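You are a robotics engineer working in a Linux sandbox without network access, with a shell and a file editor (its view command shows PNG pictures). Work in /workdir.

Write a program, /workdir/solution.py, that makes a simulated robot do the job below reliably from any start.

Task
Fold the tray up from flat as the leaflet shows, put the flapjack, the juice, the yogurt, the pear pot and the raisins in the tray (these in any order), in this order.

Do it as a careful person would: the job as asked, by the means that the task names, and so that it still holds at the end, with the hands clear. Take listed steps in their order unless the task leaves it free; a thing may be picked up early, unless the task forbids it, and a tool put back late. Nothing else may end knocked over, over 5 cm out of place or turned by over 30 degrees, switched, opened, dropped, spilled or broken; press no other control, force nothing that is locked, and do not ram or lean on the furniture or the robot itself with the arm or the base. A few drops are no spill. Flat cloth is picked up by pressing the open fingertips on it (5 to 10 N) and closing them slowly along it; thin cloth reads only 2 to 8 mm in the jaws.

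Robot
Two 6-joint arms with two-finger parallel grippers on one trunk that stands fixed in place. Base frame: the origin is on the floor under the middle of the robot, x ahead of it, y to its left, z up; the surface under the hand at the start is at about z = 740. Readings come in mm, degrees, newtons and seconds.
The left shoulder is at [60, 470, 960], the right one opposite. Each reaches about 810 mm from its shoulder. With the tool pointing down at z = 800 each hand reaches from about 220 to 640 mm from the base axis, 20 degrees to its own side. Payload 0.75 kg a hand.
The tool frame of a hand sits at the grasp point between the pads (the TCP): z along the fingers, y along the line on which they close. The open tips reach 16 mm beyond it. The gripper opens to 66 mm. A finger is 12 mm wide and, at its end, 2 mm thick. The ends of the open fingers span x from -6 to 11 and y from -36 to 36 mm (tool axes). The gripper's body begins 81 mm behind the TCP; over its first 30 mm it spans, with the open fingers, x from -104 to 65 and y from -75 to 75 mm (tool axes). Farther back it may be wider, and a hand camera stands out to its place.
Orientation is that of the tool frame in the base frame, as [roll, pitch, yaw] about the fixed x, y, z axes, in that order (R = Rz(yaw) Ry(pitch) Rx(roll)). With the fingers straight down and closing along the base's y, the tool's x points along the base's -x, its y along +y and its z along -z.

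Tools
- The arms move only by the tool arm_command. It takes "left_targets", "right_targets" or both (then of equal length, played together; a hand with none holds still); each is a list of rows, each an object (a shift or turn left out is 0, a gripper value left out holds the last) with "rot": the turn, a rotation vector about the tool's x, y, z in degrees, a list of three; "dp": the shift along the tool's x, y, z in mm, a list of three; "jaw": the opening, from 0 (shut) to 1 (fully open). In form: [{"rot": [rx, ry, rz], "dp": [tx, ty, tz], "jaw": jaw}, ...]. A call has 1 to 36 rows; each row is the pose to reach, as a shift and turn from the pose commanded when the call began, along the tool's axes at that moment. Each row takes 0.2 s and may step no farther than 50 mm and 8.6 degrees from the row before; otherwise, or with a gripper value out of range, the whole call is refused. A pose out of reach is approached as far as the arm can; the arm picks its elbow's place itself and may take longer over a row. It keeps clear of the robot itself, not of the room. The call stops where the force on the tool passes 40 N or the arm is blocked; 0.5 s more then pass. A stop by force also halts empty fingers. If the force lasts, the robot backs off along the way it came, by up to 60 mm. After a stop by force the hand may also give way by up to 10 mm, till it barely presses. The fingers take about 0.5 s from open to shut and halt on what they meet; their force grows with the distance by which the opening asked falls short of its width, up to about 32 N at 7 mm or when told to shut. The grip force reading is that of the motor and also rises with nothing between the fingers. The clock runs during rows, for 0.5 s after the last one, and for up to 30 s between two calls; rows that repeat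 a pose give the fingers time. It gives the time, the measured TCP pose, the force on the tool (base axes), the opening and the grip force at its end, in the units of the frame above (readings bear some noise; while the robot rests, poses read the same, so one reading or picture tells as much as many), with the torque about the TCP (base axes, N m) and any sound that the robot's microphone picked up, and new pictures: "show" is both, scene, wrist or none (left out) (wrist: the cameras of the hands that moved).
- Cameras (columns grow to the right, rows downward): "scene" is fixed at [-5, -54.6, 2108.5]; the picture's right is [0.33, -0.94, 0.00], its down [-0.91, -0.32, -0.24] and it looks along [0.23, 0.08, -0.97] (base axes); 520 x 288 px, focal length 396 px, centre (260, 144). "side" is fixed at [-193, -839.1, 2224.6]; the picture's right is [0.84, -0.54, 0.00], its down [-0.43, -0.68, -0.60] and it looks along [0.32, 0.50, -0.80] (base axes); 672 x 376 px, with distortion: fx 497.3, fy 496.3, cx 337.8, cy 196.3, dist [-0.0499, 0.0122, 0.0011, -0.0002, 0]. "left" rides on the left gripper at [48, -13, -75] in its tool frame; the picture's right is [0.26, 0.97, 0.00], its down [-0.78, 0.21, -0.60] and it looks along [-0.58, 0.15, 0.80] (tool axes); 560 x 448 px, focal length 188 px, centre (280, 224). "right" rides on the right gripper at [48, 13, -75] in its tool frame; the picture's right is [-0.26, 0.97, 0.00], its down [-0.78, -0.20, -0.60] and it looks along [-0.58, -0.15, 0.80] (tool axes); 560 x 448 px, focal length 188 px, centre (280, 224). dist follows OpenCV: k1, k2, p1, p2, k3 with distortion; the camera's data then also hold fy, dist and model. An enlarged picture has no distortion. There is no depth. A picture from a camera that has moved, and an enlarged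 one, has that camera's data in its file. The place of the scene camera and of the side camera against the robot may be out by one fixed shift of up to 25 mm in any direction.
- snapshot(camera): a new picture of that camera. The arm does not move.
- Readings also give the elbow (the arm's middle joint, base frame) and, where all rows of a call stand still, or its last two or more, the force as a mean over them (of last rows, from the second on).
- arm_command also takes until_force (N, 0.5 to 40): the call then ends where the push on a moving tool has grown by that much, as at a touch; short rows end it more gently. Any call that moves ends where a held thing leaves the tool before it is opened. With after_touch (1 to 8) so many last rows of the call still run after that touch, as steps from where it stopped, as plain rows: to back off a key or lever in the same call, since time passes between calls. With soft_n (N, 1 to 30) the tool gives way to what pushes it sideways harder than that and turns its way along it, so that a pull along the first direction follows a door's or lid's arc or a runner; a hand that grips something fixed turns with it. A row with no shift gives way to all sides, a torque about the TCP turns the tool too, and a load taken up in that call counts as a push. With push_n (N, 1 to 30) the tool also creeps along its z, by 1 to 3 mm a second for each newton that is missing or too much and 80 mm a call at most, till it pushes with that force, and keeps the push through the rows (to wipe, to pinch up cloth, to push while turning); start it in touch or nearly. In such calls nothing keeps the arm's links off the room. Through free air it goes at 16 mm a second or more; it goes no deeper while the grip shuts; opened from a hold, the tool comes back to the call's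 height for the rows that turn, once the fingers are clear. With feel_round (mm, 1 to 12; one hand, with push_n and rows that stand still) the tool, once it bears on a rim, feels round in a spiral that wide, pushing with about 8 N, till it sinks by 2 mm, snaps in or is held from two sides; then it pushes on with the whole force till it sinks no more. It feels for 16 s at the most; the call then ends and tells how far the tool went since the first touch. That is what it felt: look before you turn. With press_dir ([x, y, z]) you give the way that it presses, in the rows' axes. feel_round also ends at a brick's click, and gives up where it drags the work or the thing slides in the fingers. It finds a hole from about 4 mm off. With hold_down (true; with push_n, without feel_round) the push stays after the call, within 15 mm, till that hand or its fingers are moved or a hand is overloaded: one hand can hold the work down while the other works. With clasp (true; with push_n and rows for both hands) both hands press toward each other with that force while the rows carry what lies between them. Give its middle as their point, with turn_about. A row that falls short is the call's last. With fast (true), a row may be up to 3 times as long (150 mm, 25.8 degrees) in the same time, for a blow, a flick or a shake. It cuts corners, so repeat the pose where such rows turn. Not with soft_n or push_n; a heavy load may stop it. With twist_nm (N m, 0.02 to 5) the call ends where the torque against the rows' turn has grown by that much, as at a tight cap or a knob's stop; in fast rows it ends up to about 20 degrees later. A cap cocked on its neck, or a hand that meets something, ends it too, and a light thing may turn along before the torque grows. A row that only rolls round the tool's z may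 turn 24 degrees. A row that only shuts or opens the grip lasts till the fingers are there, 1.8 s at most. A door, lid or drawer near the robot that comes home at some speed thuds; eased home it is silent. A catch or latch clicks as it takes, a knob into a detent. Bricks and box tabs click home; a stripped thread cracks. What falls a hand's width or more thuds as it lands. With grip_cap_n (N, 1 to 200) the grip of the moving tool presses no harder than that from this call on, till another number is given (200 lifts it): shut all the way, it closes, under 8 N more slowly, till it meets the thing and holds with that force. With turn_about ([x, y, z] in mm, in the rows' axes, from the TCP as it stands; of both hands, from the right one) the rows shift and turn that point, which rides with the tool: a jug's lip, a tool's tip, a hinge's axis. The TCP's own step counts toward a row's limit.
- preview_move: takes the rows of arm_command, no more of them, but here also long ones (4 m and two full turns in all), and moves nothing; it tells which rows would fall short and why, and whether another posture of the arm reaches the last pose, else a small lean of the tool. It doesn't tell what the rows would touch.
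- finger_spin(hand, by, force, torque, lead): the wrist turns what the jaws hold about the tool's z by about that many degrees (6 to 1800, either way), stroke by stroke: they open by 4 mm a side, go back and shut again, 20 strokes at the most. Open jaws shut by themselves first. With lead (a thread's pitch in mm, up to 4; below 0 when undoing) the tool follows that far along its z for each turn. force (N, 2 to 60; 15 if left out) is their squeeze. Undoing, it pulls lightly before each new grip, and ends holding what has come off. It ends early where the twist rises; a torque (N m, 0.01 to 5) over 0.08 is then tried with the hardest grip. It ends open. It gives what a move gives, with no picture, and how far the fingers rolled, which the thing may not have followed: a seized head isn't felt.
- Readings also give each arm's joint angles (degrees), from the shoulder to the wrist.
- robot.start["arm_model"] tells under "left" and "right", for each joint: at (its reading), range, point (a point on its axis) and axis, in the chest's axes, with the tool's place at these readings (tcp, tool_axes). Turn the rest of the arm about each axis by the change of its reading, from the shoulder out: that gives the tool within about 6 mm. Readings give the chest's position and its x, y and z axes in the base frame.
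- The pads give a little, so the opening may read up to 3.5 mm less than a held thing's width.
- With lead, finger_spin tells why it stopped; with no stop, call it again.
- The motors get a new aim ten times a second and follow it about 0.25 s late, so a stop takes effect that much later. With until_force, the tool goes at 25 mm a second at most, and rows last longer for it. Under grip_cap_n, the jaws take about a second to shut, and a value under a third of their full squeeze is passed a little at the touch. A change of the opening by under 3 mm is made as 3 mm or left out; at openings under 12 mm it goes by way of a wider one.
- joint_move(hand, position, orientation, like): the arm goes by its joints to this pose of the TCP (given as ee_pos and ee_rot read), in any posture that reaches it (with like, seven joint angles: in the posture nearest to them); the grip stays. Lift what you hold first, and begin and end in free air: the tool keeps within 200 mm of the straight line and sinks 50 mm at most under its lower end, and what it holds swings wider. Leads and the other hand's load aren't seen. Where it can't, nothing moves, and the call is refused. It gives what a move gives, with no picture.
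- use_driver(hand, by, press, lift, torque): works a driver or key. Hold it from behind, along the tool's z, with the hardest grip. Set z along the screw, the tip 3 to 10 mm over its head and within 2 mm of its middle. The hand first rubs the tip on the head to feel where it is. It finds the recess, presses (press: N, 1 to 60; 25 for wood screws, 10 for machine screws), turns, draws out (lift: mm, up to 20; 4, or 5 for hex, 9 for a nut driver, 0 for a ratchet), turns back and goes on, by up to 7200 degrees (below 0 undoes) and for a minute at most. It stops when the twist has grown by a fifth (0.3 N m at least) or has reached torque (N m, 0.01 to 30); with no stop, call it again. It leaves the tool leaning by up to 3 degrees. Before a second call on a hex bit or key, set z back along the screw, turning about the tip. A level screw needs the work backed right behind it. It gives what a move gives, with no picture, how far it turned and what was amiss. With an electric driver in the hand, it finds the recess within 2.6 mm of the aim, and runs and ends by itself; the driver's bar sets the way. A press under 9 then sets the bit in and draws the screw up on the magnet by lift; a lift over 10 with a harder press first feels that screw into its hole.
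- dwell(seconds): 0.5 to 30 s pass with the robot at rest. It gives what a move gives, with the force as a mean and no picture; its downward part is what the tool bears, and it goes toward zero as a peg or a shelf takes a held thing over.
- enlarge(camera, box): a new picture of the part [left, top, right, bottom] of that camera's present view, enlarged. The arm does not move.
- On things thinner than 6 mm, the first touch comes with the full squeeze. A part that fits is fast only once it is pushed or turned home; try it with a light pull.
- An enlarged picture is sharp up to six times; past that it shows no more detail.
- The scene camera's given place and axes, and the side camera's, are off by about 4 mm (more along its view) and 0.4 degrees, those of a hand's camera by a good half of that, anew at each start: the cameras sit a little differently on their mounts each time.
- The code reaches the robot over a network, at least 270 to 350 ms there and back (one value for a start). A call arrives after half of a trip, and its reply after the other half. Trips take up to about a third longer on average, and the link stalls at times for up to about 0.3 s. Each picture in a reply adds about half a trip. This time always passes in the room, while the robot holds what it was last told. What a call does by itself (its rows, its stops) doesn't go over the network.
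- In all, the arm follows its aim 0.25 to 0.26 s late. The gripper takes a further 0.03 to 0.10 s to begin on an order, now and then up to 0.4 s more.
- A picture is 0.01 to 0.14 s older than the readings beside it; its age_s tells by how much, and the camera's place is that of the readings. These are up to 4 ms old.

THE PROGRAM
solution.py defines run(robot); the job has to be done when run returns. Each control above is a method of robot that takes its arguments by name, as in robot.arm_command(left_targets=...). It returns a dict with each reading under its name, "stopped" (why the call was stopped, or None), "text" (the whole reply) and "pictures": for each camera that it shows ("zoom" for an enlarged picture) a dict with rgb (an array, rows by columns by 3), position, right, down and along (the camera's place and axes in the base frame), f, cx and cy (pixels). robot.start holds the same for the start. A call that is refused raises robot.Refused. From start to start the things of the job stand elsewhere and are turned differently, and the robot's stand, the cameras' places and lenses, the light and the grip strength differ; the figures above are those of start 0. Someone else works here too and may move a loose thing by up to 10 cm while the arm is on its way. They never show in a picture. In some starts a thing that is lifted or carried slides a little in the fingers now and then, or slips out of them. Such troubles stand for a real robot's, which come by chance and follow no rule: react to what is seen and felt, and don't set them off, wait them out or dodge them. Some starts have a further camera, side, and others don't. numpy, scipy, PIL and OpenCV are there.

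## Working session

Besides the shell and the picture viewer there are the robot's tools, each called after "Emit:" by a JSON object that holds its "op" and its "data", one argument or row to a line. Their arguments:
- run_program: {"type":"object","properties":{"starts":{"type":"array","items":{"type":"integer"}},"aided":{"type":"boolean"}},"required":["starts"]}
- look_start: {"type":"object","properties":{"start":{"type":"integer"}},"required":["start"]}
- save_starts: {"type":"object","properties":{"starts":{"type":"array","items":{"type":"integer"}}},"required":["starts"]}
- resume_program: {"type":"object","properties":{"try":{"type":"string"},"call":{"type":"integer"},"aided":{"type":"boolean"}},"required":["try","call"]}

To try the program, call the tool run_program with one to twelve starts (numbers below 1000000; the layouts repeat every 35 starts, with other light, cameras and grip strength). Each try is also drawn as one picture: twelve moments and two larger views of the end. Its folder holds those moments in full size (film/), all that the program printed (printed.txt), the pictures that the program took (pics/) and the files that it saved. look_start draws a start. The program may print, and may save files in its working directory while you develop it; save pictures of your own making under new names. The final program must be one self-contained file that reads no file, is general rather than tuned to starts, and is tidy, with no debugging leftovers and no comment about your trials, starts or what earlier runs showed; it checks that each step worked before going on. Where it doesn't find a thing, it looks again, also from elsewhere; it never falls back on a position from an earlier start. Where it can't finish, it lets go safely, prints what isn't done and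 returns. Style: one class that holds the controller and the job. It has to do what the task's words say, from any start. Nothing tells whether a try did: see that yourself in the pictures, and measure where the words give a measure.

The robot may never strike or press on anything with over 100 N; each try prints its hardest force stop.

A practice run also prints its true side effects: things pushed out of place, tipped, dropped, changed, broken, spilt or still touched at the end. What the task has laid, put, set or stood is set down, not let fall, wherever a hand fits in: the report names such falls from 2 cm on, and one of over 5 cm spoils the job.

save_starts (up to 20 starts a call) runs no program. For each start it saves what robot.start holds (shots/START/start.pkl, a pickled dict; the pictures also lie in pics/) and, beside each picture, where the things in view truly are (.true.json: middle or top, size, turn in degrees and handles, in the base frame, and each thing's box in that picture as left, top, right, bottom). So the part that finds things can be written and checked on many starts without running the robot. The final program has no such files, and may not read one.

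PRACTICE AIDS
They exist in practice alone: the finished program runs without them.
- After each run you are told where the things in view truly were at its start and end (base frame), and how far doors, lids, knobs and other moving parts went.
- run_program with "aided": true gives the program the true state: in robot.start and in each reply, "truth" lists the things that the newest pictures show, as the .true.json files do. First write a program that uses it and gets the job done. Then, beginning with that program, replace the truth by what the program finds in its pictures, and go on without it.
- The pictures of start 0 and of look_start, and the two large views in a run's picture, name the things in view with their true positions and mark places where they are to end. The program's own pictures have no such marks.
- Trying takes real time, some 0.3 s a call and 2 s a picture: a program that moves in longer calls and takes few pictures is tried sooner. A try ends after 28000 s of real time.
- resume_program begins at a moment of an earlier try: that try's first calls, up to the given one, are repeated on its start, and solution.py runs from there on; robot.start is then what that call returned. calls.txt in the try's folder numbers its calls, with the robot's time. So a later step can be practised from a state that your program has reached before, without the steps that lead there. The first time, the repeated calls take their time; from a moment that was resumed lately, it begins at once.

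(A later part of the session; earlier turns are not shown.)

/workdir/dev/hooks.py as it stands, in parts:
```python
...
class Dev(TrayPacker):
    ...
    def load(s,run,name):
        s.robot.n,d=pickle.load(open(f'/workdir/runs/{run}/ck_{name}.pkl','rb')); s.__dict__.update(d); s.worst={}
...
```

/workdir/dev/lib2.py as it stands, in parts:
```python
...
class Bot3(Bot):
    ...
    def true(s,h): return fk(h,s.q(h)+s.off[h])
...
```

```bash
cd /workdir && ls && ls src dev && cat src/a_head.py src/c_motion.py
```

```text
dev
geo.py
mk.sh
pics
runs
shots
solution.py
src
start0
tools_truth.py
v
dev:
e1.py
e10.py
e11.py
e12.py
e13.py
e14.py
e15.py
e16.py
e17.py
e18.py
e19.py
e2.py
e20.py
e3.py
e4.py
e5.py
e6.py
e7.py
e8.py
e9.py
f1.py
f2.py
f3.py
fake.py
fview.py
hooks.py
kin.py
lib0.py
lib1.py
lib2.py
mont.py
plot.py
pnp0.py
rect.py
t1.py
t2.py
t3.py
t4.py
t5.py
t6.py
t7.py
t8.py

src:
a_head.py
c_motion.py
e_fold.py
"""Folds the roll-end tray up from its flat blank and packs the five foods into it.

Lengths are in mm, angles in degrees, forces in N. The tray frame has its origin on the table
under the middle of the tray's floor, X along the tray to the robot's right and Y away from it.
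"""
from types import SimpleNamespace

import cv2
import numpy as np
from scipy.ndimage import map_coordinates
from scipy.optimize import least_squares
from scipy.spatial.transform import Rotation

TABLE = 740.0
UP = np.array([0.0, 0.0, 1.0])
SIDE = {"right": 1, "left": -1}
OTHER = {"right": "left", "left": "right"}
WALL = {"back": 1, "front": -1}

# The arms: joint ranges, stiffness (N m per degree), and the lag that friction and weight cause.
RANGE = np.array([[-175, 175], [-104, 70], [2, 178], [-175, 175], [-105, 126], [-175, 175]], float)
STIFFNESS = np.array([3.5, 4.6, 4.0, 0.7, 0.65, 0.6])
LAG = np.array([0.18, 1.03, 0.48, 0.15, 0.3, 0.15])
SAG = np.array([0.0, 1.0, 0.3, 0.0, 0.0, 0.0])
LEAST_TURN = np.array([0.08, 0.08, 0.1, 0.2, 0.2, 0.4])
OPENING = 66.0
TIPS = np.array([2.5, 0.0, 16.0])


class Setback(Exception):
    """A step did not work out."""


def sin(a):
    return np.sin(np.radians(a))


def cos(a):
    return np.cos(np.radians(a))


def tan(a):
    return np.tan(np.radians(a))


def bearing(v):
    return float(np.degrees(np.arctan2(v[1], v[0])))


def wrap(a, period=360.0):
    return (a + period / 2) % period - period / 2


def unit(v):
    return np.asarray(v, float) / np.linalg.norm(v)


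def turn(vector):
    return Rotation.from_rotvec(vector, degrees=True).as_matrix()


def turn_vector(R):
    return Rotation.from_matrix(R).as_rotvec(degrees=True)


def about_y(a):
    return np.array([[cos(a), 0, sin(a)], [0, 1, 0], [-sin(a), 0, cos(a)]])


def about_z(a):
    return np.array([[cos(a), -sin(a), 0], [sin(a), cos(a), 0], [0, 0, 1]])


def axes(z, x):
    """The tool orientation with the fingers along z and the camera's side toward x."""
    z = unit(z)
    x = unit(np.asarray(x, float) - z * np.dot(x, z))
    return np.column_stack([x, np.cross(z, x), z])


def forward(hand, q):
    """TCP position and orientation at joint angles q."""
    s = SIDE[hand]
    R = about_z(s * q[0]) @ about_y(q[1])
    p = np.array([60.0, -470.0 * s, 960.0]) + R @ [59.6, 0, 300]
    R = R @ about_y(q[2])
    p = p + 300 * R[:, 2]
    R = R @ about_z(s * q[3]) @ about_y(q[4]) @ about_z(s * q[5])
    return p + 200 * R[:, 2], R


def inverse(hand, p, R):
    """Joint angles, elbow up, for a TCP pose; None where the arm is too short."""
    s = SIDE[hand]
    wrist = p - 200 * R[:, 2] - [60.0, -470.0 * s, 960.0]
    upper, lower, reach = np.hypot(59.6, 300), 300.0, np.linalg.norm(wrist)
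    if not 60 < reach < upper + lower:
        return None
    q1 = bearing(wrist)
    slope = bearing((wrist[2], np.hypot(wrist[0], wrist[1])))
    shoulder = np.degrees(np.arccos((upper**2 + reach**2 - lower**2) / (2 * upper * reach)))
    elbow = np.degrees(np.arccos((lower**2 + reach**2 - upper**2) / (2 * lower * reach)))
    q2 = slope - shoulder - bearing((300, 59.6))
    q3 = slope + elbow - q2
    M = (about_z(q1) @ about_y(q2 + q3)).T @ R
    q5 = np.degrees(np.arccos(np.clip(M[2, 2], -1, 1)))
    return np.array([s * q1, q2, q3, s * bearing(M[:, 2]), q5, s * bearing((-M[2, 0], M[2, 1]))])


def jacobian(hand, q):
    """TCP shift (m) and turn (rad) for one radian of each joint."""
    p, R = forward(hand, q)
    moved = [forward(hand, q + 0.01 * step) for step in np.eye(6)]
    return np.array([np.r_[(a - p) / 1000 / np.radians(0.01), turn_vector(A @ R.T) / 0.01] for a, A in moved]).T


def goal(tip=None, R=None, jaw=None, push=None):
    """A waypoint: place of the steered point, orientation, opening, force. None keeps the last."""
    return tip, R, jaw, push


class TrayPacker:
    def __init__(self, robot):
        self.robot = robot
        self.reply = robot.start
        self.arms = {}
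        for hand in SIDE:
            self.arms[hand] = SimpleNamespace(offsets=np.zeros(6), bias=-SAG, point=TIPS,
                                              jaw=self.reply[hand + "_grip_width"])
            self.resync(hand)
        self.tray = None
        self.setup()

    # ---------------------------------------------------------------- moving the arms

    def read_pose(self, hand):
        return (np.array(self.reply[hand + "_ee_pos"], float),
                Rotation.from_euler("xyz", self.reply[hand + "_ee_rot"], degrees=True).as_matrix())

    def read_joints(self, hand):
        q = inverse(hand, *self.read_pose(hand))
        return np.delete(self.reply[hand + "_joint angles"], 2) if q is None else q

    def true_pose(self, hand):
        return forward(hand, self.read_joints(hand) + self.arms[hand].offsets)

    def tip(self, hand):
        """Where the steered point of the hand is."""
        p, R = self.true_pose(hand)
        return p + R @ self.arms[hand].point

    def resync(self, hand, commanded=None):
        arm = self.arms[hand]
        arm.commanded = commanded or self.read_pose(hand)
        arm.aim = self.true_pose(hand)
        arm.joints = self.read_joints(hand)
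        arm.heading = np.zeros(6)
        arm.push = np.zeros(3)

    def solve(self, hand, p, R, margin=2.0):
        """The joint readings at which the TCP truly has this pose; None where out of range."""
        q = inverse(hand, p, R)
        if q is None:
            return None
        q = q - self.arms[hand].offsets
        return q if np.all(q > RANGE[:, 0] + margin) and np.all(q < RANGE[:, 1] - margin) else None

    def jump(self, hand, tip, R):
        """Joint move through free air, which also settles what pose is commanded."""
        q = self.solve(hand, tip - R @ TIPS, R)
        if q is None:
            raise Setback(f"the {hand} hand cannot reach {np.round(tip)}")
        p, R = forward(hand, q)
        self.reply = self.robot.joint_move(
            hand=hand, position=p.tolist(), like=np.insert(q, 2, 0.0).tolist(),
            orientation=Rotation.from_matrix(R).as_euler("xyz", degrees=True).tolist())
        self.resync(hand, None if self.reply["stopped"] else (p, R))
        if self.reply["stopped"]:
            raise Setback(f"the {hand} arm was stopped: {self.reply['stopped']}")

    def trace(self, hand, goals, step, angle):
        """Cuts the way through the goals into rows of TCP pose, opening and force."""
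        arm = self.arms[hand]
        now = (arm.aim[0] + arm.aim[1] @ arm.point, arm.aim[1], arm.jaw, arm.push)
        rows = []
        for wanted in goals:
            then = [old if new is None else np.asarray(new, float) for old, new in zip(now, wanted)]
            spin = turn_vector(then[1] @ now[1].T)
            n = int(np.ceil(max(np.linalg.norm(then[0] - now[0]) / step, np.linalg.norm(spin) / angle,
                                np.linalg.norm(then[3] - now[3]) / 5, 1) - 1e-6))
            for u in np.arange(1, n + 1) / n:
                tip, jaw, push = (now[i] + u * (then[i] - now[i]) for i in (0, 2, 3))
                R = turn(u * spin) @ now[1]
                rows.append((tip - R @ arm.point, R, float(jaw), push))
            now = then
        return rows

    def lead(self, hand, rows, free):
        """The poses to command so that the soft, sticky joints follow the rows with their force."""
        arm = self.arms[hand]
        joints, heading = self.read_joints(hand) if free else arm.joints, arm.heading
        commands = []
        for p, R, jaw, push in rows:
            q = self.solve(hand, p, R)
            if q is None:
                raise Setback(f"the {hand} hand cannot reach {np.round(p)}")
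            if push.any():
                q = q + jacobian(hand, q).T @ np.r_[push, np.cross(R @ arm.point, push) / 1000] / STIFFNESS
            change = q - joints
            turning = (change * heading > 0) | (np.abs(change) > LEAST_TURN)
            heading, joints = np.where(turning, np.sign(change), heading), np.where(turning, q, joints)
            commands.append((*forward(hand, joints + arm.bias + LAG * heading), jaw))
        return commands, joints, heading

    def send(self, commands, **options):
        """Plays the commanded poses of one or both hands in rows and calls of the allowed size."""
        last = {hand: (*self.arms[hand].commanded, self.arms[hand].jaw) for hand in commands}
        rows = []
        for i in range(max(map(len, commands.values()))):
            ahead = {hand: poses[min(i, len(poses) - 1)] for hand, poses in commands.items()}
            spins = {hand: turn_vector(ahead[hand][1] @ last[hand][1].T) for hand in ahead}
            n = int(np.ceil(max(max(np.linalg.norm(ahead[hand][0] - last[hand][0]) / 48,
                                    np.linalg.norm(spins[hand]) / 8.4, 1) for hand in ahead)))
            for u in np.arange(1, n + 1) / n:
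                rows.append({hand: (p + u * (ahead[hand][0] - p), turn(u * spins[hand]) @ R,
                                    jaw + u * (ahead[hand][2] - jaw)) for hand, (p, R, jaw) in last.items()})
            last = ahead
        for first in range(0, len(rows), 36):
            batch, targets = rows[first:first + 36], {}
            for hand in commands:
                p0, R0 = self.arms[hand].commanded
                targets[hand + "_targets"] = [
                    {"dp": (R0.T @ (p - p0)).tolist(), "rot": turn_vector(R0.T @ R).tolist(),
                     "jaw": float(np.clip(jaw / OPENING, 0, 1))} for p, R, jaw in (row[hand] for row in batch)]
            self.reply = self.robot.arm_command(**targets, **options)
            self.heard += self.reply["text"]
            for hand in commands:
                self.arms[hand].commanded, self.arms[hand].jaw = batch[-1][hand][:2], batch[-1][hand][2]
            if self.reply["stopped"] or "out of reach" in self.reply["text"]:
                return False
        return True

    def move_together(self, goals, free=False, step=30.0, angle=6.0, **options):
        """Moves hands through their goals. In free air the miss at the end trims later moves."""
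        rows = {hand: self.trace(hand, way, step, angle) for hand, way in goals.items()}
        plans = {hand: self.lead(hand, rows[hand], free) for hand in rows}
        if not self.send({hand: plan[0] for hand, plan in plans.items()}, **options):
            for hand in SIDE if self.reply["stopped"] else rows:
                self.resync(hand)
            raise Setback(f"a move ended early: {self.reply['stopped'] or 'out of reach'}")
        for hand, (_, joints, heading) in plans.items():
            arm = self.arms[hand]
            arm.aim, arm.push, arm.joints, arm.heading = rows[hand][-1][:2], rows[hand][-1][3], joints, heading
            if free:
                arm.joints = self.read_joints(hand)
                arm.bias = arm.bias + 0.5 * np.clip(joints - arm.joints, -1, 1) * (heading != 0)

    def move(self, hand, *goals, **options):
        self.move_together({hand: goals}, **options)

    def steer(self, hand, R=None, toward=None, opening=OPENING):
        """Makes goals refer to the fingertip on the side `toward`, else to the point between the tips."""
        self.arms[hand].point = TIPS if R is None else TIPS + [0, np.sign(R[:, 1] @ toward) * opening / 2, 0]

    def aimed(self, hand):
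        arm = self.arms[hand]
        return arm.aim[0] + arm.aim[1] @ arm.point

    def wait(self, seconds):
        self.reply = self.robot.dwell(seconds=seconds)
```

```bash
cd /workdir && cat src/e_fold.py dev/hooks.py && cat dev/f1.py dev/f2.py dev/f3.py
```

```text
    # ---------------------------------------------------------------- folding the tray

    def spot(self, hand, x, y, z):
        """A point of the tray frame, with x counted toward the hand's own end."""
        return self.tray.centre + self.way(hand, x, y, z)

    def way(self, hand, x, y, z):
        return about_z(self.tray.yaw) @ [SIDE[hand] * x, y, z]

    def stance(self, hand, lean_x=0.0, lean_y=0.0, camera=0.0):
        """The tool leaning toward the hand's own end and toward Y, its camera at that bearing."""
        return axes(-self.way(hand, tan(lean_x), tan(lean_y), 1), self.way(hand, cos(camera), sin(camera), 0))

    def hold_down(self, hand, x, y):
        """Presses the tray's floor on the table, the hand leaning away from the other end."""
        R = self.stance(hand, 25, 0, 180)
        self.steer(hand)
        self.jump(hand, self.spot(hand, x + 35, y, 170), R)
        self.move(hand, goal(self.spot(hand, x, y, 60), R, 24), goal(self.spot(hand, x, y, 14)), free=True)
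        self.move(hand, goal(self.spot(hand, x, y, 5)), goal(push=-19 * UP), step=3)

    def let_go(self, hand):
        self.move(hand, goal(push=np.zeros(3)), goal(self.aimed(hand) + 60 * UP),
                  goal(self.aimed(hand) + self.way(hand, 120, 0, 190)))
        self.stand_by(hand)

    def stand_by(self, hand):
        """Brings the hand to its place above its end of the tray, from where its camera sees it."""
        self.steer(hand)
        self.jump(hand, self.spot(hand, 210, 0, 170), self.stance(hand, 10))

    def peel(self, hand, pivot, edge, y, rise, tool_rise):
        """Lifts a flat panel by the friction of one pad on its edge, far enough to leave it raised."""
        out, R = self.way(hand, 1, 0, 0), self.stance(hand, 3.5, 0, -90)
        self.steer(hand, R, out)
        self.move(hand, goal(self.spot(hand, edge + 8, y, 100), R, OPENING), goal(self.spot(hand, edge + 8, y, 14)), free=True)
        self.move(hand, goal(self.spot(hand, edge + 8, y, 6)), free=True)
        self.move(hand, goal(self.spot(hand, edge + 6, y, -2)), goal(self.spot(hand, edge, y, -2)), goal(push=-4 * out), step=3)
        self.note("peel in", hand)
        axis, hinge = np.cross(out, UP), self.spot(hand, pivot, y, 1.4)
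        arc = [goal(hinge + turn(a * axis) @ ((edge - pivot) * out - 1.5 * UP), turn(a * tool_rise / rise * axis) @ R,
                    push=-4 * turn(a * axis) @ out) for a in np.linspace(0, rise, 13)[1:]]
        self.move(hand, *arc)
        self.note("peel up", hand)
        self.move(hand, goal(push=np.zeros(3)), goal(self.aimed(hand) + 20 * out + 15 * UP), goal(self.aimed(hand) + 20 * out + 60 * UP))

    def start_wall(self, hand, s):
        """Pinches the raised ear across its edges and turns it, and the wall with it, about the wall's crease."""
        R = self.stance(hand, camera=-2.5 * s)
        self.steer(hand)
        self.move(hand, goal(self.spot(hand, 150, 101.5 * s, 70), R, OPENING), goal(self.spot(hand, 150, 101.5 * s, 30)), free=True)
        self.move(hand, goal(self.spot(hand, 150, 101.5 * s, 4.5)), goal(jaw=0), goal(), goal(), step=6)
        self.note("pinch", hand)
        hinge, grip = self.spot(hand, 150, 76.5 * s, 1.4), self.aimed(hand)
        axis = np.cross(self.way(hand, 0, s, 0), UP)
        arc = [goal(hinge + turn(a * axis) @ (grip - hinge), turn(a * axis) @ R) for a in np.linspace(0, 50, 16)]
        self.move(hand, *arc[1:])
        self.note("turned", hand)
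        self.move(hand, goal(jaw=56), goal(), *arc[14:5:-1], goal(arc[6][0] + 70 * UP))

    def raise_wall(self, hand, s, start):
        """Pushes the wall upright, straightens its ear, which would block it, and folds it well over."""
        def behind(a):
            r, below = (53.3, 12) if a < 80 else (41, 0)
            y, z = 76.5 + r * cos(a) + 1.5 * sin(a), 1.4 + r * sin(a) - 1.5 * cos(a)
            return goal(self.spot(hand, 92, s * (y - below / 6), max(z - below, 5)),
                        push=self.way(hand, 0, -s * sin(a), min(cos(a), 0)) * np.interp(a, [90, 130], [0, 3]))
        R = self.stance(hand, 18, 8 * s)
        self.steer(hand, R, self.way(hand, 0, s, 0))
        outside = 76.5 + 53.3 * cos(start) + 13
        self.move(hand, goal(self.spot(hand, 92, s * outside, 85), R, OPENING),
                  goal(self.spot(hand, 92, s * outside, max(53.3 * sin(start) - 14, 6))), free=True)
        self.note("behind", hand)
        self.move(hand, *map(behind, np.arange(start, 88, 8)), behind(88), step=15)
        self.note("upright", hand)
        fork = [goal(self.spot(hand, 95, s * np.interp(a, [0, 60], [80, 84]), 41), self.stance(hand, 12, 0, s * a)) for a in (20, 60, 100)]
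        self.move(hand, *fork)
        self.note("fork", hand)
        self.move(hand, *fork[1::-1], goal(behind(88)[0], self.stance(hand, 18, 12 * s)))
        self.move(hand, *map(behind, np.linspace(96, 148, 8)), step=15)
        self.note("over", hand)
        self.wait(10)
        self.move(hand, *map(behind, np.linspace(140, 60, 9)), goal(self.spot(hand, 110, s * 110, 110)), step=15)

    def fold_ear(self, hand, s):
        """Sweeps the ear of a standing wall far enough round that it stays across the tray."""
        def beside(a):
            return goal(self.spot(hand, 110 + 52 * cos(a), s * (82 - 52 * sin(a)), 32))
        self.steer(hand)
        self.move(hand, goal(beside(-38)[0] + 70 * UP, self.stance(hand, 20), 0), beside(-38), free=True)
        self.move(hand, *map(beside, np.linspace(-25, 130, 14)))
        self.note("ear over", hand)
        self.wait(2)
        self.move(hand, *map(beside, np.linspace(120, 55, 6)), goal(beside(55)[0] + 70 * UP))

    def raise_end(self, hand):
        """Curls the end flap up with one fingertip, gets under its outer wall and pushes that upright."""
        def around(pivot, r, a):
            return goal(self.spot(hand, pivot + r * cos(a), 0, 1.4 + r * sin(a)))
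        R = self.stance(hand, 27, 0, -90)
        self.steer(hand, R, self.way(hand, 1, 0, 0))
        self.move(hand, goal(self.spot(hand, 238, 0, 70), R, OPENING), goal(self.spot(hand, 238, 0, 12)), free=True)
        self.move(hand, goal(self.spot(hand, 234, 0, 5)), goal(self.spot(hand, 220, 0, 5)), step=8)
        self.note("under", hand)
        self.move(hand, *(around(170, r, a) for r, a in zip(np.linspace(48, 36, 10), np.linspace(12, 100, 10))))
        self.note("curled", hand)
        self.move(hand, around(170, 30, 60), around(170, 18, 25), step=10)
        self.note("low", hand)
        self.move(hand, *(around(113.2, r, a) for r, a in ((66, 5), (58, 9), (50, 15), (44, 24))), step=8)
        self.note("under2", hand)
        self.move(hand, *(around(115, 41, a) for a in np.linspace(32, 96, 9)))
        self.note("end up", hand)
        self.wait(5)
        self.move(hand, *(around(115, 41, a) for a in np.linspace(85, 35, 6)), goal(self.spot(hand, 200, 0, 45)),
                  goal(self.spot(hand, 215, 0, 140)))

    def roll_end(self, hand):
        """Rolls the inner wall over the ears with one finger while the other backs the outer wall."""
        def fingers(x, z, lean, opening):
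            R = self.stance(hand, lean, 0, -90)
            return goal(self.spot(hand, x + opening / 2 * cos(lean), 0, z - opening / 2 * sin(lean)), R, opening)
        self.steer(hand)
        self.move(hand, fingers(205, 125, 50, 66), fingers(195, 72, 50, 66), free=True)
        self.move(hand, fingers(160, 72, 50, 66), fingers(135, 80, 50, 66), fingers(110, 85, 50, 66), step=15)
        self.note("roll0", hand)
        for way in ((fingers(90, 84, 50, 66), fingers(75, 76, 50, 64)),
                    (fingers(72, 66, 41, 58), fingers(70, 54, 29, 52)),
                    (fingers(72, 42, 17, 46), fingers(77, 31, 7, 39)),
                    (fingers(79, 18, 0, 38), fingers(79, 7, 0, 38)),
                    (fingers(88, 7, 0, 28),),
                    (goal(self.spot(hand, 109.5, 0, 8), jaw=0),)):
            self.squeeze(hand, *way)
            self.note("roll", hand)
        self.wait(1)
        self.note("pinched", hand)
        self.save("pinched")
        self.move(hand, goal(self.tip(hand), push=-12 * UP), goal()); self.note("down12", hand)
        self.move(hand, goal(), goal(), goal(), grip_cap_n=12); self.note("cap12", hand)
        self.move(hand, goal(push=-20 * UP), goal(), goal()); self.note("down20", hand)
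        self.move(hand, goal(push=-5 * UP), goal(), goal(), grip_cap_n=5); self.note("cap5", hand)
        self.move(hand, goal(push=0 * UP), grip_cap_n=200)
        self.move(hand, goal(jaw=40), goal(), goal(self.spot(hand, 108, 0, 110)))

    def squeeze(self, hand, *way):
        """A move with closing jaws. The robot breaks it off when card yields, so it is taken up again."""
        for _ in range(4):
            try:
                return self.move(hand, *way, step=7, angle=4)
            except Setback:
                if "left the tool" not in (self.reply["stopped"] or ""):
                    raise
                way = way[-1:]


# ======================================================================= development hooks
import pickle, os, sys
from scipy.spatial import cKDTree
np.set_printoptions(precision=1, suppress=True, linewidth=200)
CAL={31:{'right':[0.52,0.87,-1.27,-2.19,1.68,2.36],'left':[0.27,0.54,-1.13,-1.75,1.87,-1.23]},
     4:{'right':[-1.99,-0.6,0.45,4.73,0.25,2.78],'left':[1.58,-0.89,1.71,-1.86,-3.89,-4.34]}}
def _box(lo,hi,d=9):
    g=np.stack(np.meshgrid(*[np.linspace(a,b,max(2,int((b-a)/d)+1)) for a,b in zip(lo,hi)]),-1).reshape(-1,3)
    return g[np.any((g==lo)|(g==hi),1)]
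def _cloud(hand,jaw):
    P=[_box((-20,-76,-100),(20,76,-75)),_box((-25,-30,-200),(25,30,-100)),_box((-104,-22,-150),(-60,22,-105)),_box((-60,-12,-140),(-25,12,-115)),
       _box((40,0,-100),(65,26,-72))*[1,SIDE[hand],1]]
    for z in np.linspace(16,-75,12):
        w=min(5.5+(16-z)*.32,22); t=min(2+(16-z)*.44,30)
        P+=[np.array([[2.5+a*w,s*(jaw/2+b*t),z] for a in(-1,0,1) for b in(0,1) for s in(1,-1)])]
    return np.vstack(P)
def _body(hand,p,R,jaw):
    q=inverse(hand,p,R); s=SIDE[hand]; A=about_z(s*q[0])@about_y(q[1]); e=np.array([60,-470*s,960.])+A@[59.6,0,300]; w=p-200*R[:,2]
    ring=np.array([[cos(a),sin(a),0] for a in range(0,360,45)])*27@(A@about_y(q[2])).T
    return np.vstack([p+_cloud(hand,jaw)@R.T]+[e+(w-e)*u+ring for u in np.linspace(0,1.05,25)])
def short(n): return ''.join(w[0] for w in n.replace('tray ','').split())
class Counter:
    def __init__(s,r,n): s.r=r; s.n=n; s.start=r.start; s.Refused=r.Refused
    def __getattr__(s,k):
        def f(**kw):
            s.n+=1; rep=getattr(s.r,k)(**kw)
            for ln in rep.get('text','').split('\n'):
                if any(w in ln for w in('out of reach','stopped','sound','heard','click')): print('   !!',s.n,ln[:220])
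            return rep
        return f
class Dev(TrayPacker):
    quiet=False
    def setup(s): 
        if hasattr(TrayPacker,'setup'): super().setup()
        s.heard=''; s.known={}; s.worst={}
    def cheat_cal(s,st):
        for h in SIDE: s.arms[h].offsets=np.array(CAL[st][h]); s.resync(h)
    def truth(s,*cams):
        out={}
        for c in cams: out.update({t['name']:t for t in s.robot.snapshot(camera=c).get('truth',[])})
        s.known.update(out); return out
    def cheat_tray(s,*cams):
        t=s.truth(*cams) if cams else {t['name']:t for t in s.robot.start['truth']}
        if 'tray' not in t: t=s.truth('side','scene')
        t=t['tray']; s.flip=abs(wrap(t['yaw']+90))>90
        s.tray=SimpleNamespace(centre=np.array([*t['centre'][:2],TABLE]),yaw=wrap(t['yaw']+90,180)-90)
    def note(s,tag,hand):
        if s.quiet: return
        t=s.truth(hand); A=about_z(s.tray.yaw).T; m=np.array([SIDE[hand],1,1])
        tr=t.get('tray')
        print(f'{s.robot.n:3d} {tag:9s}',hand[0],'tip',m*(A@(s.tip(hand)-s.tray.centre)),'err',m*(A@(s.tip(hand)-s.aimed(hand))),'F',m*(A@s.reply[hand+'_ft_force']),'w',s.reply[hand+'_grip_width'],
              ' '.join(f"{short(n)}={v['now']:.0f}" for n,v in sorted(t.items()) if abs(v.get('now',0))>1),(tr['centre'],tr['yaw'],tr['tilt']) if tr else '')
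    def lead(s,hand,rows,free):
        o=OTHER[hand]; tree=cKDTree(_body(o,*s.arms[o].aim,s.arms[o].jaw)); who=sys._getframe(2).f_code.co_name
        f=sys._getframe(1)
        while f.f_code.co_name in('move','move_together','<dictcomp>'): f=f.f_back
        who=f.f_code.co_name
        for p,R,j,_ in rows:
            q=inverse(hand,p,R)
            if q is None: continue
            B=_body(hand,p,R,j); d=tree.query(B)[0].min(); far=B[np.linalg.norm(B-p-R@TIPS,axis=1)>60]
            plate=np.min(np.hypot(np.maximum(B[:,0]-170,0),np.maximum(B[:,2]-833,0)))
            v=np.array([d,far[:,2].min()-TABLE,plate,np.min(np.minimum(q-RANGE[:,0],RANGE[:,1]-q)),q[4],606-np.linalg.norm(p-200*R[:,2]-[60,-470*SIDE[hand],960])])
            k=(who,hand); s.worst[k]=np.minimum(s.worst.get(k,v),v)
        return super().lead(hand,rows,free)
    def report(s):
        print('clearances: hands table plate joint q5 reach')
        for k,v in s.worst.items(): print('  ',k,np.round(v))
    def save(s,name):
        d={k:v for k,v in s.__dict__.items() if k not in('robot','reply')}; d['reply']={k:v for k,v in s.reply.items() if k!='pictures'}
        pickle.dump((s.robot.n,d),open(f'ck_{name}.pkl','wb')); print('== checkpoint',name,'call',s.robot.n)
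    def load(s,run,name):
        s.robot.n,d=pickle.load(open(f'/workdir/runs/{run}/ck_{name}.pkl','rb')); s.__dict__.update(d); s.worst={}
    def view(s,*cams,half=260):
        for c in cams:
            pic=s.robot.start['pictures'].get(c) or s.robot.snapshot(camera=c)['pictures'][c]; d=s.tray.centre+30*UP-pic['position']; z=d@pic['along']
            u,v=pic['cx']+pic['f']*(d@pic['right'])/z,pic['cy']+pic['f']*(d@pic['down'])/z; k=half*pic['f']/z; H,W=pic['rgb'].shape[:2]
            s.robot.enlarge(camera=c,box=[int(max(0,u-k*W/H)),int(max(0,v-k)),int(min(W,u+k*W/H)),int(min(H,v+k))])
def run(robot):
    job=Dev(Counter(robot,0))
    try: exp(job)
    except Setback as e: print('SETBACK',e)
    finally:
        if os.environ.get('FAKE'): job.report()
def exp(j):
    j.cheat_cal(31); j.cheat_tray(); h='right'
    j.stand_by(h)
    for s in (1,-1):
        j.hold_down('left',-20*s); j.cheat_tray(h)
        j.peel(h,110,182.5,97*s,45,30); j.cheat_tray(h)
        j.start_wall(h,s); j.cheat_tray(h); j.note('started',h); j.save(f'started{s}')
        j.raise_wall(h,s,20); j.note('raised',h)
        j.stand_by(h)
        if s==1: j.let_go('left')
    j.save('walls')
    for s in (1,-1): j.cheat_tray(h); j.fold_ear(h,s); j.note('ear',h)
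    j.stand_by(h); j.let_go('left'); j.cheat_tray(h); j.hold_down('right'); h='left'
    for s in (1,-1): j.cheat_tray(h); j.fold_ear(h,s); j.note('ear',h)
    j.stand_by(h); j.save('ears'); j.view('side','scene')
    if not os.environ.get('FAKE'): return
    j.peel(h,169.7,224.5,0,55,25); j.raise_end(h); j.roll_end(h)
    j.stand_by(h); j.let_go('right'); j.hold_down('left'); h='right'
    j.peel(h,169.7,224.5,0,55,25); j.raise_end(h); j.roll_end(h)
def exp(j):
    j.load('034_start31','end'); h='right'
    j.cheat_tray(h)
    j.roll_end(h); j.stand_by(h); j.note('done',h); j.save('rolled'); j.view('side','scene')
    print(j.truth('left','side','scene').keys())
def exp(j):
    j.load('037_start31','rolled'); h='right'
    j.cheat_tray(h); j.robot.snapshot(camera='right'); j.view('side',half=170)
    j.steer(h); j.move(h,goal(j.spot(h,109,0,100),j.stance(h),66),goal(j.spot(h,109,0,68)),free=True)
    j.move(h,goal(j.spot(h,109,0,59)),step=3); j.note('touch',h)
    for f in (6,12,18,24,30):
        j.move(h,goal(push=-f*UP),goal()); j.note('press%d'%f,h)
        if j.known['tray right wall top']['now']>86: break
    print(j.reply['text'])
    j.move(h,goal(push=0*UP),goal(j.spot(h,109,0,100))); j.stand_by(h); j.note('done',h); j.view('side',half=170); j.save('pressed')
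```

```bash
cd /workdir && ls runs/038_start31 runs/038_start31/pics runs/038_start31/film; cat runs/038_start31/printed.txt | tail -60; tail -30 runs/038_start31/calls.txt | cut -c1-250
```

```text
runs/038_start31:
calls.txt
ck_pressed.pkl
film
film.png
pics
printed.txt
solution.py

runs/038_start31/film:
00_290s.png
01_290s.png
02_306s.png
03_306s.png
04_306s.png
05_322s.png
06_322s.png
07_341s.png
08_341s.png
09_341s.png
10_351s.png
11_351s.png

runs/038_start31/pics:
204_right.json
204_right.png
205_right.json
205_right.png
206_right.json
206_right.png
207_side.json
207_side.png
208_zoom.json
208_zoom.png
211_right.json
211_right.png
213_right.json
213_right.png
215_right.json
215_right.png
218_right.json
218_right.png
220_right.json
220_right.png
222_right.json
222_right.png
225_right.json
225_right.png
226_side.json
226_side.png
227_zoom.json
227_zoom.png
172 touch     r tip [109.3  -0.6  57.5] err [ 0.3 -0.6 -1.5] F [-0.2  0.7  3.4] w 66.0 bw=86 fw=86 lbe=80 lfe=82 rbe=90 rfe=90 riw=109 row=90 rwt=70 ([384.0, -39.0, 741.0], -90.0, 0)
174 press6    r tip [109.2  -0.6  57.3] err [ 0.2 -0.6 -1.7] F [-1.5  0.9 12.8] w 66.0 bw=86 fw=86 lbe=80 lfe=82 rbe=90 rfe=90 riw=108 row=90 rwt=70 ([384.0, -39.0, 741.0], -90.0, 0)
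176 press12   r tip [109.3  -0.6  57.3] err [ 0.3 -0.6 -1.7] F [-1.5  1.2 16. ] w 66.0 bw=86 fw=86 lbe=80 lfe=82 rbe=90 rfe=90 riw=108 row=90 rwt=70 ([384.0, -39.0, 741.0], -90.0, 0)
178 press18   r tip [109.4  -0.6  57.2] err [ 0.4 -0.6 -1.8] F [-2.6  2.9 21.3] w 66.0 bw=86 fw=86 lbe=80 lfe=82 rbe=90 rfe=90 riw=108 row=90 rwt=70 ([384.0, -39.0, 742.0], -90.0, 0)
180 press24   r tip [109.6  -0.5  57.1] err [ 0.6 -0.5 -1.9] F [-3.5  3.2 27.7] w 66.0 bw=86 fw=86 lbe=80 lfe=82 rbe=90 rfe=90 riw=108 row=90 rwt=70 ([384.0, -39.0, 742.0], -90.0, 0)
182 press30   r tip [109.9  -0.3  57. ] err [ 0.9 -0.3 -2. ] F [-5.2  4.5 36. ] w 66.0 bw=86 fw=86 lbe=80 lfe=82 rbe=90 rfe=90 riw=108 row=90 rwt=70 ([384.0, -39.0, 742.0], -90.0, 0)
t: 345.2
left_ee_pos: [392.5, -2.7, 762.6]
left_ee_rot: [179.2, -26.0, -88.0]
left_ft_force: [0.2, -0.2, 0.8]
left_wrist_torque: [-0.03, 0.06, -0.03]
left_grip_width: 23.7
left_finger_force: 0.0
left_joint angles: [49.2, 48.3, 0.0, 77.0, 27.8, 37.8, 121.3]
left_elbow: [231.9, 270.0, 1115.0]
right_ee_pos: [382.3, -145.0, 814.6]
right_ee_rot: [179.7, 2.3, -89.7]
right_ft_force: [4.5, 5.2, 36.0]
right_wrist_torque: [0.13, 0.51, 0.03]
right_grip_width: 66.0
right_finger_force: 0.0
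right_joint angles: [44.4, 31.3, 0.0, 93.5, 2.3, 53.9, -47.2]
right_elbow: [207.9, -325.0, 1185.0]
right joints allow a turn about the tool's z of: [220.0, -120.0]
chest position: [-0.2, 0.2, 960.0]
chest axes: [[1.0, 0.0, 0.0004], [0.0, 1.0, -0.0003], [-0.0004, 0.0003, 1.0]]
185 done      r tip [210.4  -1.9 155.8] err [0. 0. 0.] F [-2.6  4.1 -0.8] w 66.0 bw=86 fw=86 lbe=80 lfe=82 riw=108 row=90 rwt=70 ([384.0, -40.0, 741.0], -90.0, 0)
== checkpoint pressed call 187
158 320.0 s arm_command
159 320.4 s snapshot
160 322.4 s arm_command
161 322.8 s snapshot
162 324.0 s arm_command
163 326.3 s arm_command
164 328.8 s joint_move
165 329.1 s snapshot
166 329.7 s snapshot
167 330.2 s snapshot
168 330.7 s snapshot
169 331.2 s enlarge
170 333.5 s arm_command
171 335.1 s arm_command
172 335.4 s snapshot
173 337.0 s arm_command
174 337.4 s snapshot
175 339.0 s arm_command
176 339.4 s snapshot
177 341.0 s arm_command
178 341.5 s snapshot
179 343.1 s arm_command
180 343.5 s snapshot
181 345.2 s arm_command
182 345.6 s snapshot
183 348.2 s arm_command
184 349.7 s joint_move
185 350.0 s snapshot
186 350.5 s snapshot
187 351.0 s enlarge
```

View /workdir/runs/038_start31/pics/227_zoom.png

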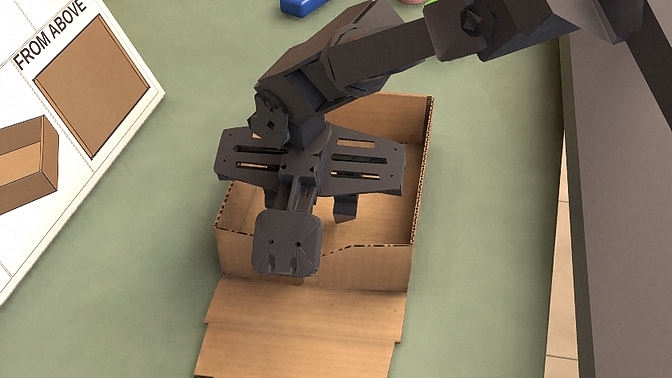

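View /workdir/runs/038_start31/pics/225_right.png

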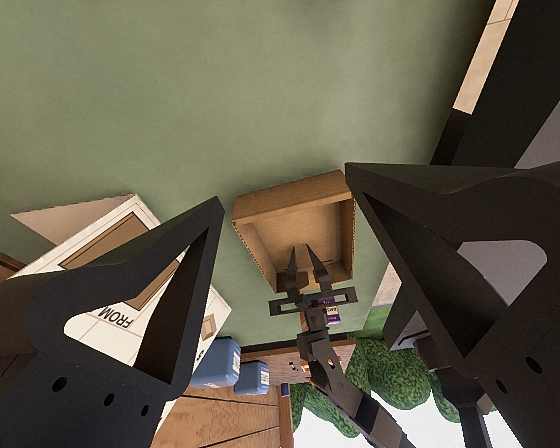

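```bash
cd /workdir && python3 -c "
import json
t=json.load(open('shots/31/pics/000_scene.true.json')) if False else None
import glob
print(glob.glob('shots/31/*'),glob.glob('shots/31/pics/*'))
"; cat tools_truth.py; ls pics | head -30; ls v | head -100
```

```text
['shots/31/start.pkl', 'shots/31/pics'] ['shots/31/pics/000_scene.png', 'shots/31/pics/000_left.json', 'shots/31/pics/000_left.png', 'shots/31/pics/000_side.true.json', 'shots/31/pics/000_scene.json', 'shots/31/pics/000_scene.true.json', 'shots/31/pics/000_right.true.json', 'shots/31/pics/000_right.png', 'shots/31/pics/000_left.true.json', 'shots/31/pics/000_side.json', 'shots/31/pics/000_right.json', 'shots/31/pics/000_side.png']
import json,glob,numpy as np,pickle
def truth(i):
    d={}
    for f in glob.glob(f'shots/{i}/pics/*.true.json'):
        for t in json.load(open(f))['things']: d[t['name']]=t
    return d
if __name__=='__main__':
  for i in range(35):
    d=truth(i); s=pickle.load(open(f'shots/{i}/start.pkl','rb'))
    t=d['tray']
    print(i,'tray',t['centre'],t['size'],t['yaw'],'|',' '.join(f"{n[:4]}({d[n]['centre'][0]:.0f},{d[n]['centre'][1]:.0f},{d[n]['yaw']:.0f})" if n in d else n+'?' for n in ['flapjack','juice','yogurt','pear pot','raisins']), list(s['pictures']), np.round(s['pictures']['scene']['position']), s['pictures']['scene']['f'])
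  print(sorted({n for i in range(35) for n in truth(i)}))
  for n in ['flapjack','juice','yogurt','pear pot','raisins','tray inside']:
    print(n,{tuple(truth(i)[n]['size']) for i in range(35) if n in truth(i)})
m.png
m0.png
m1.png
```

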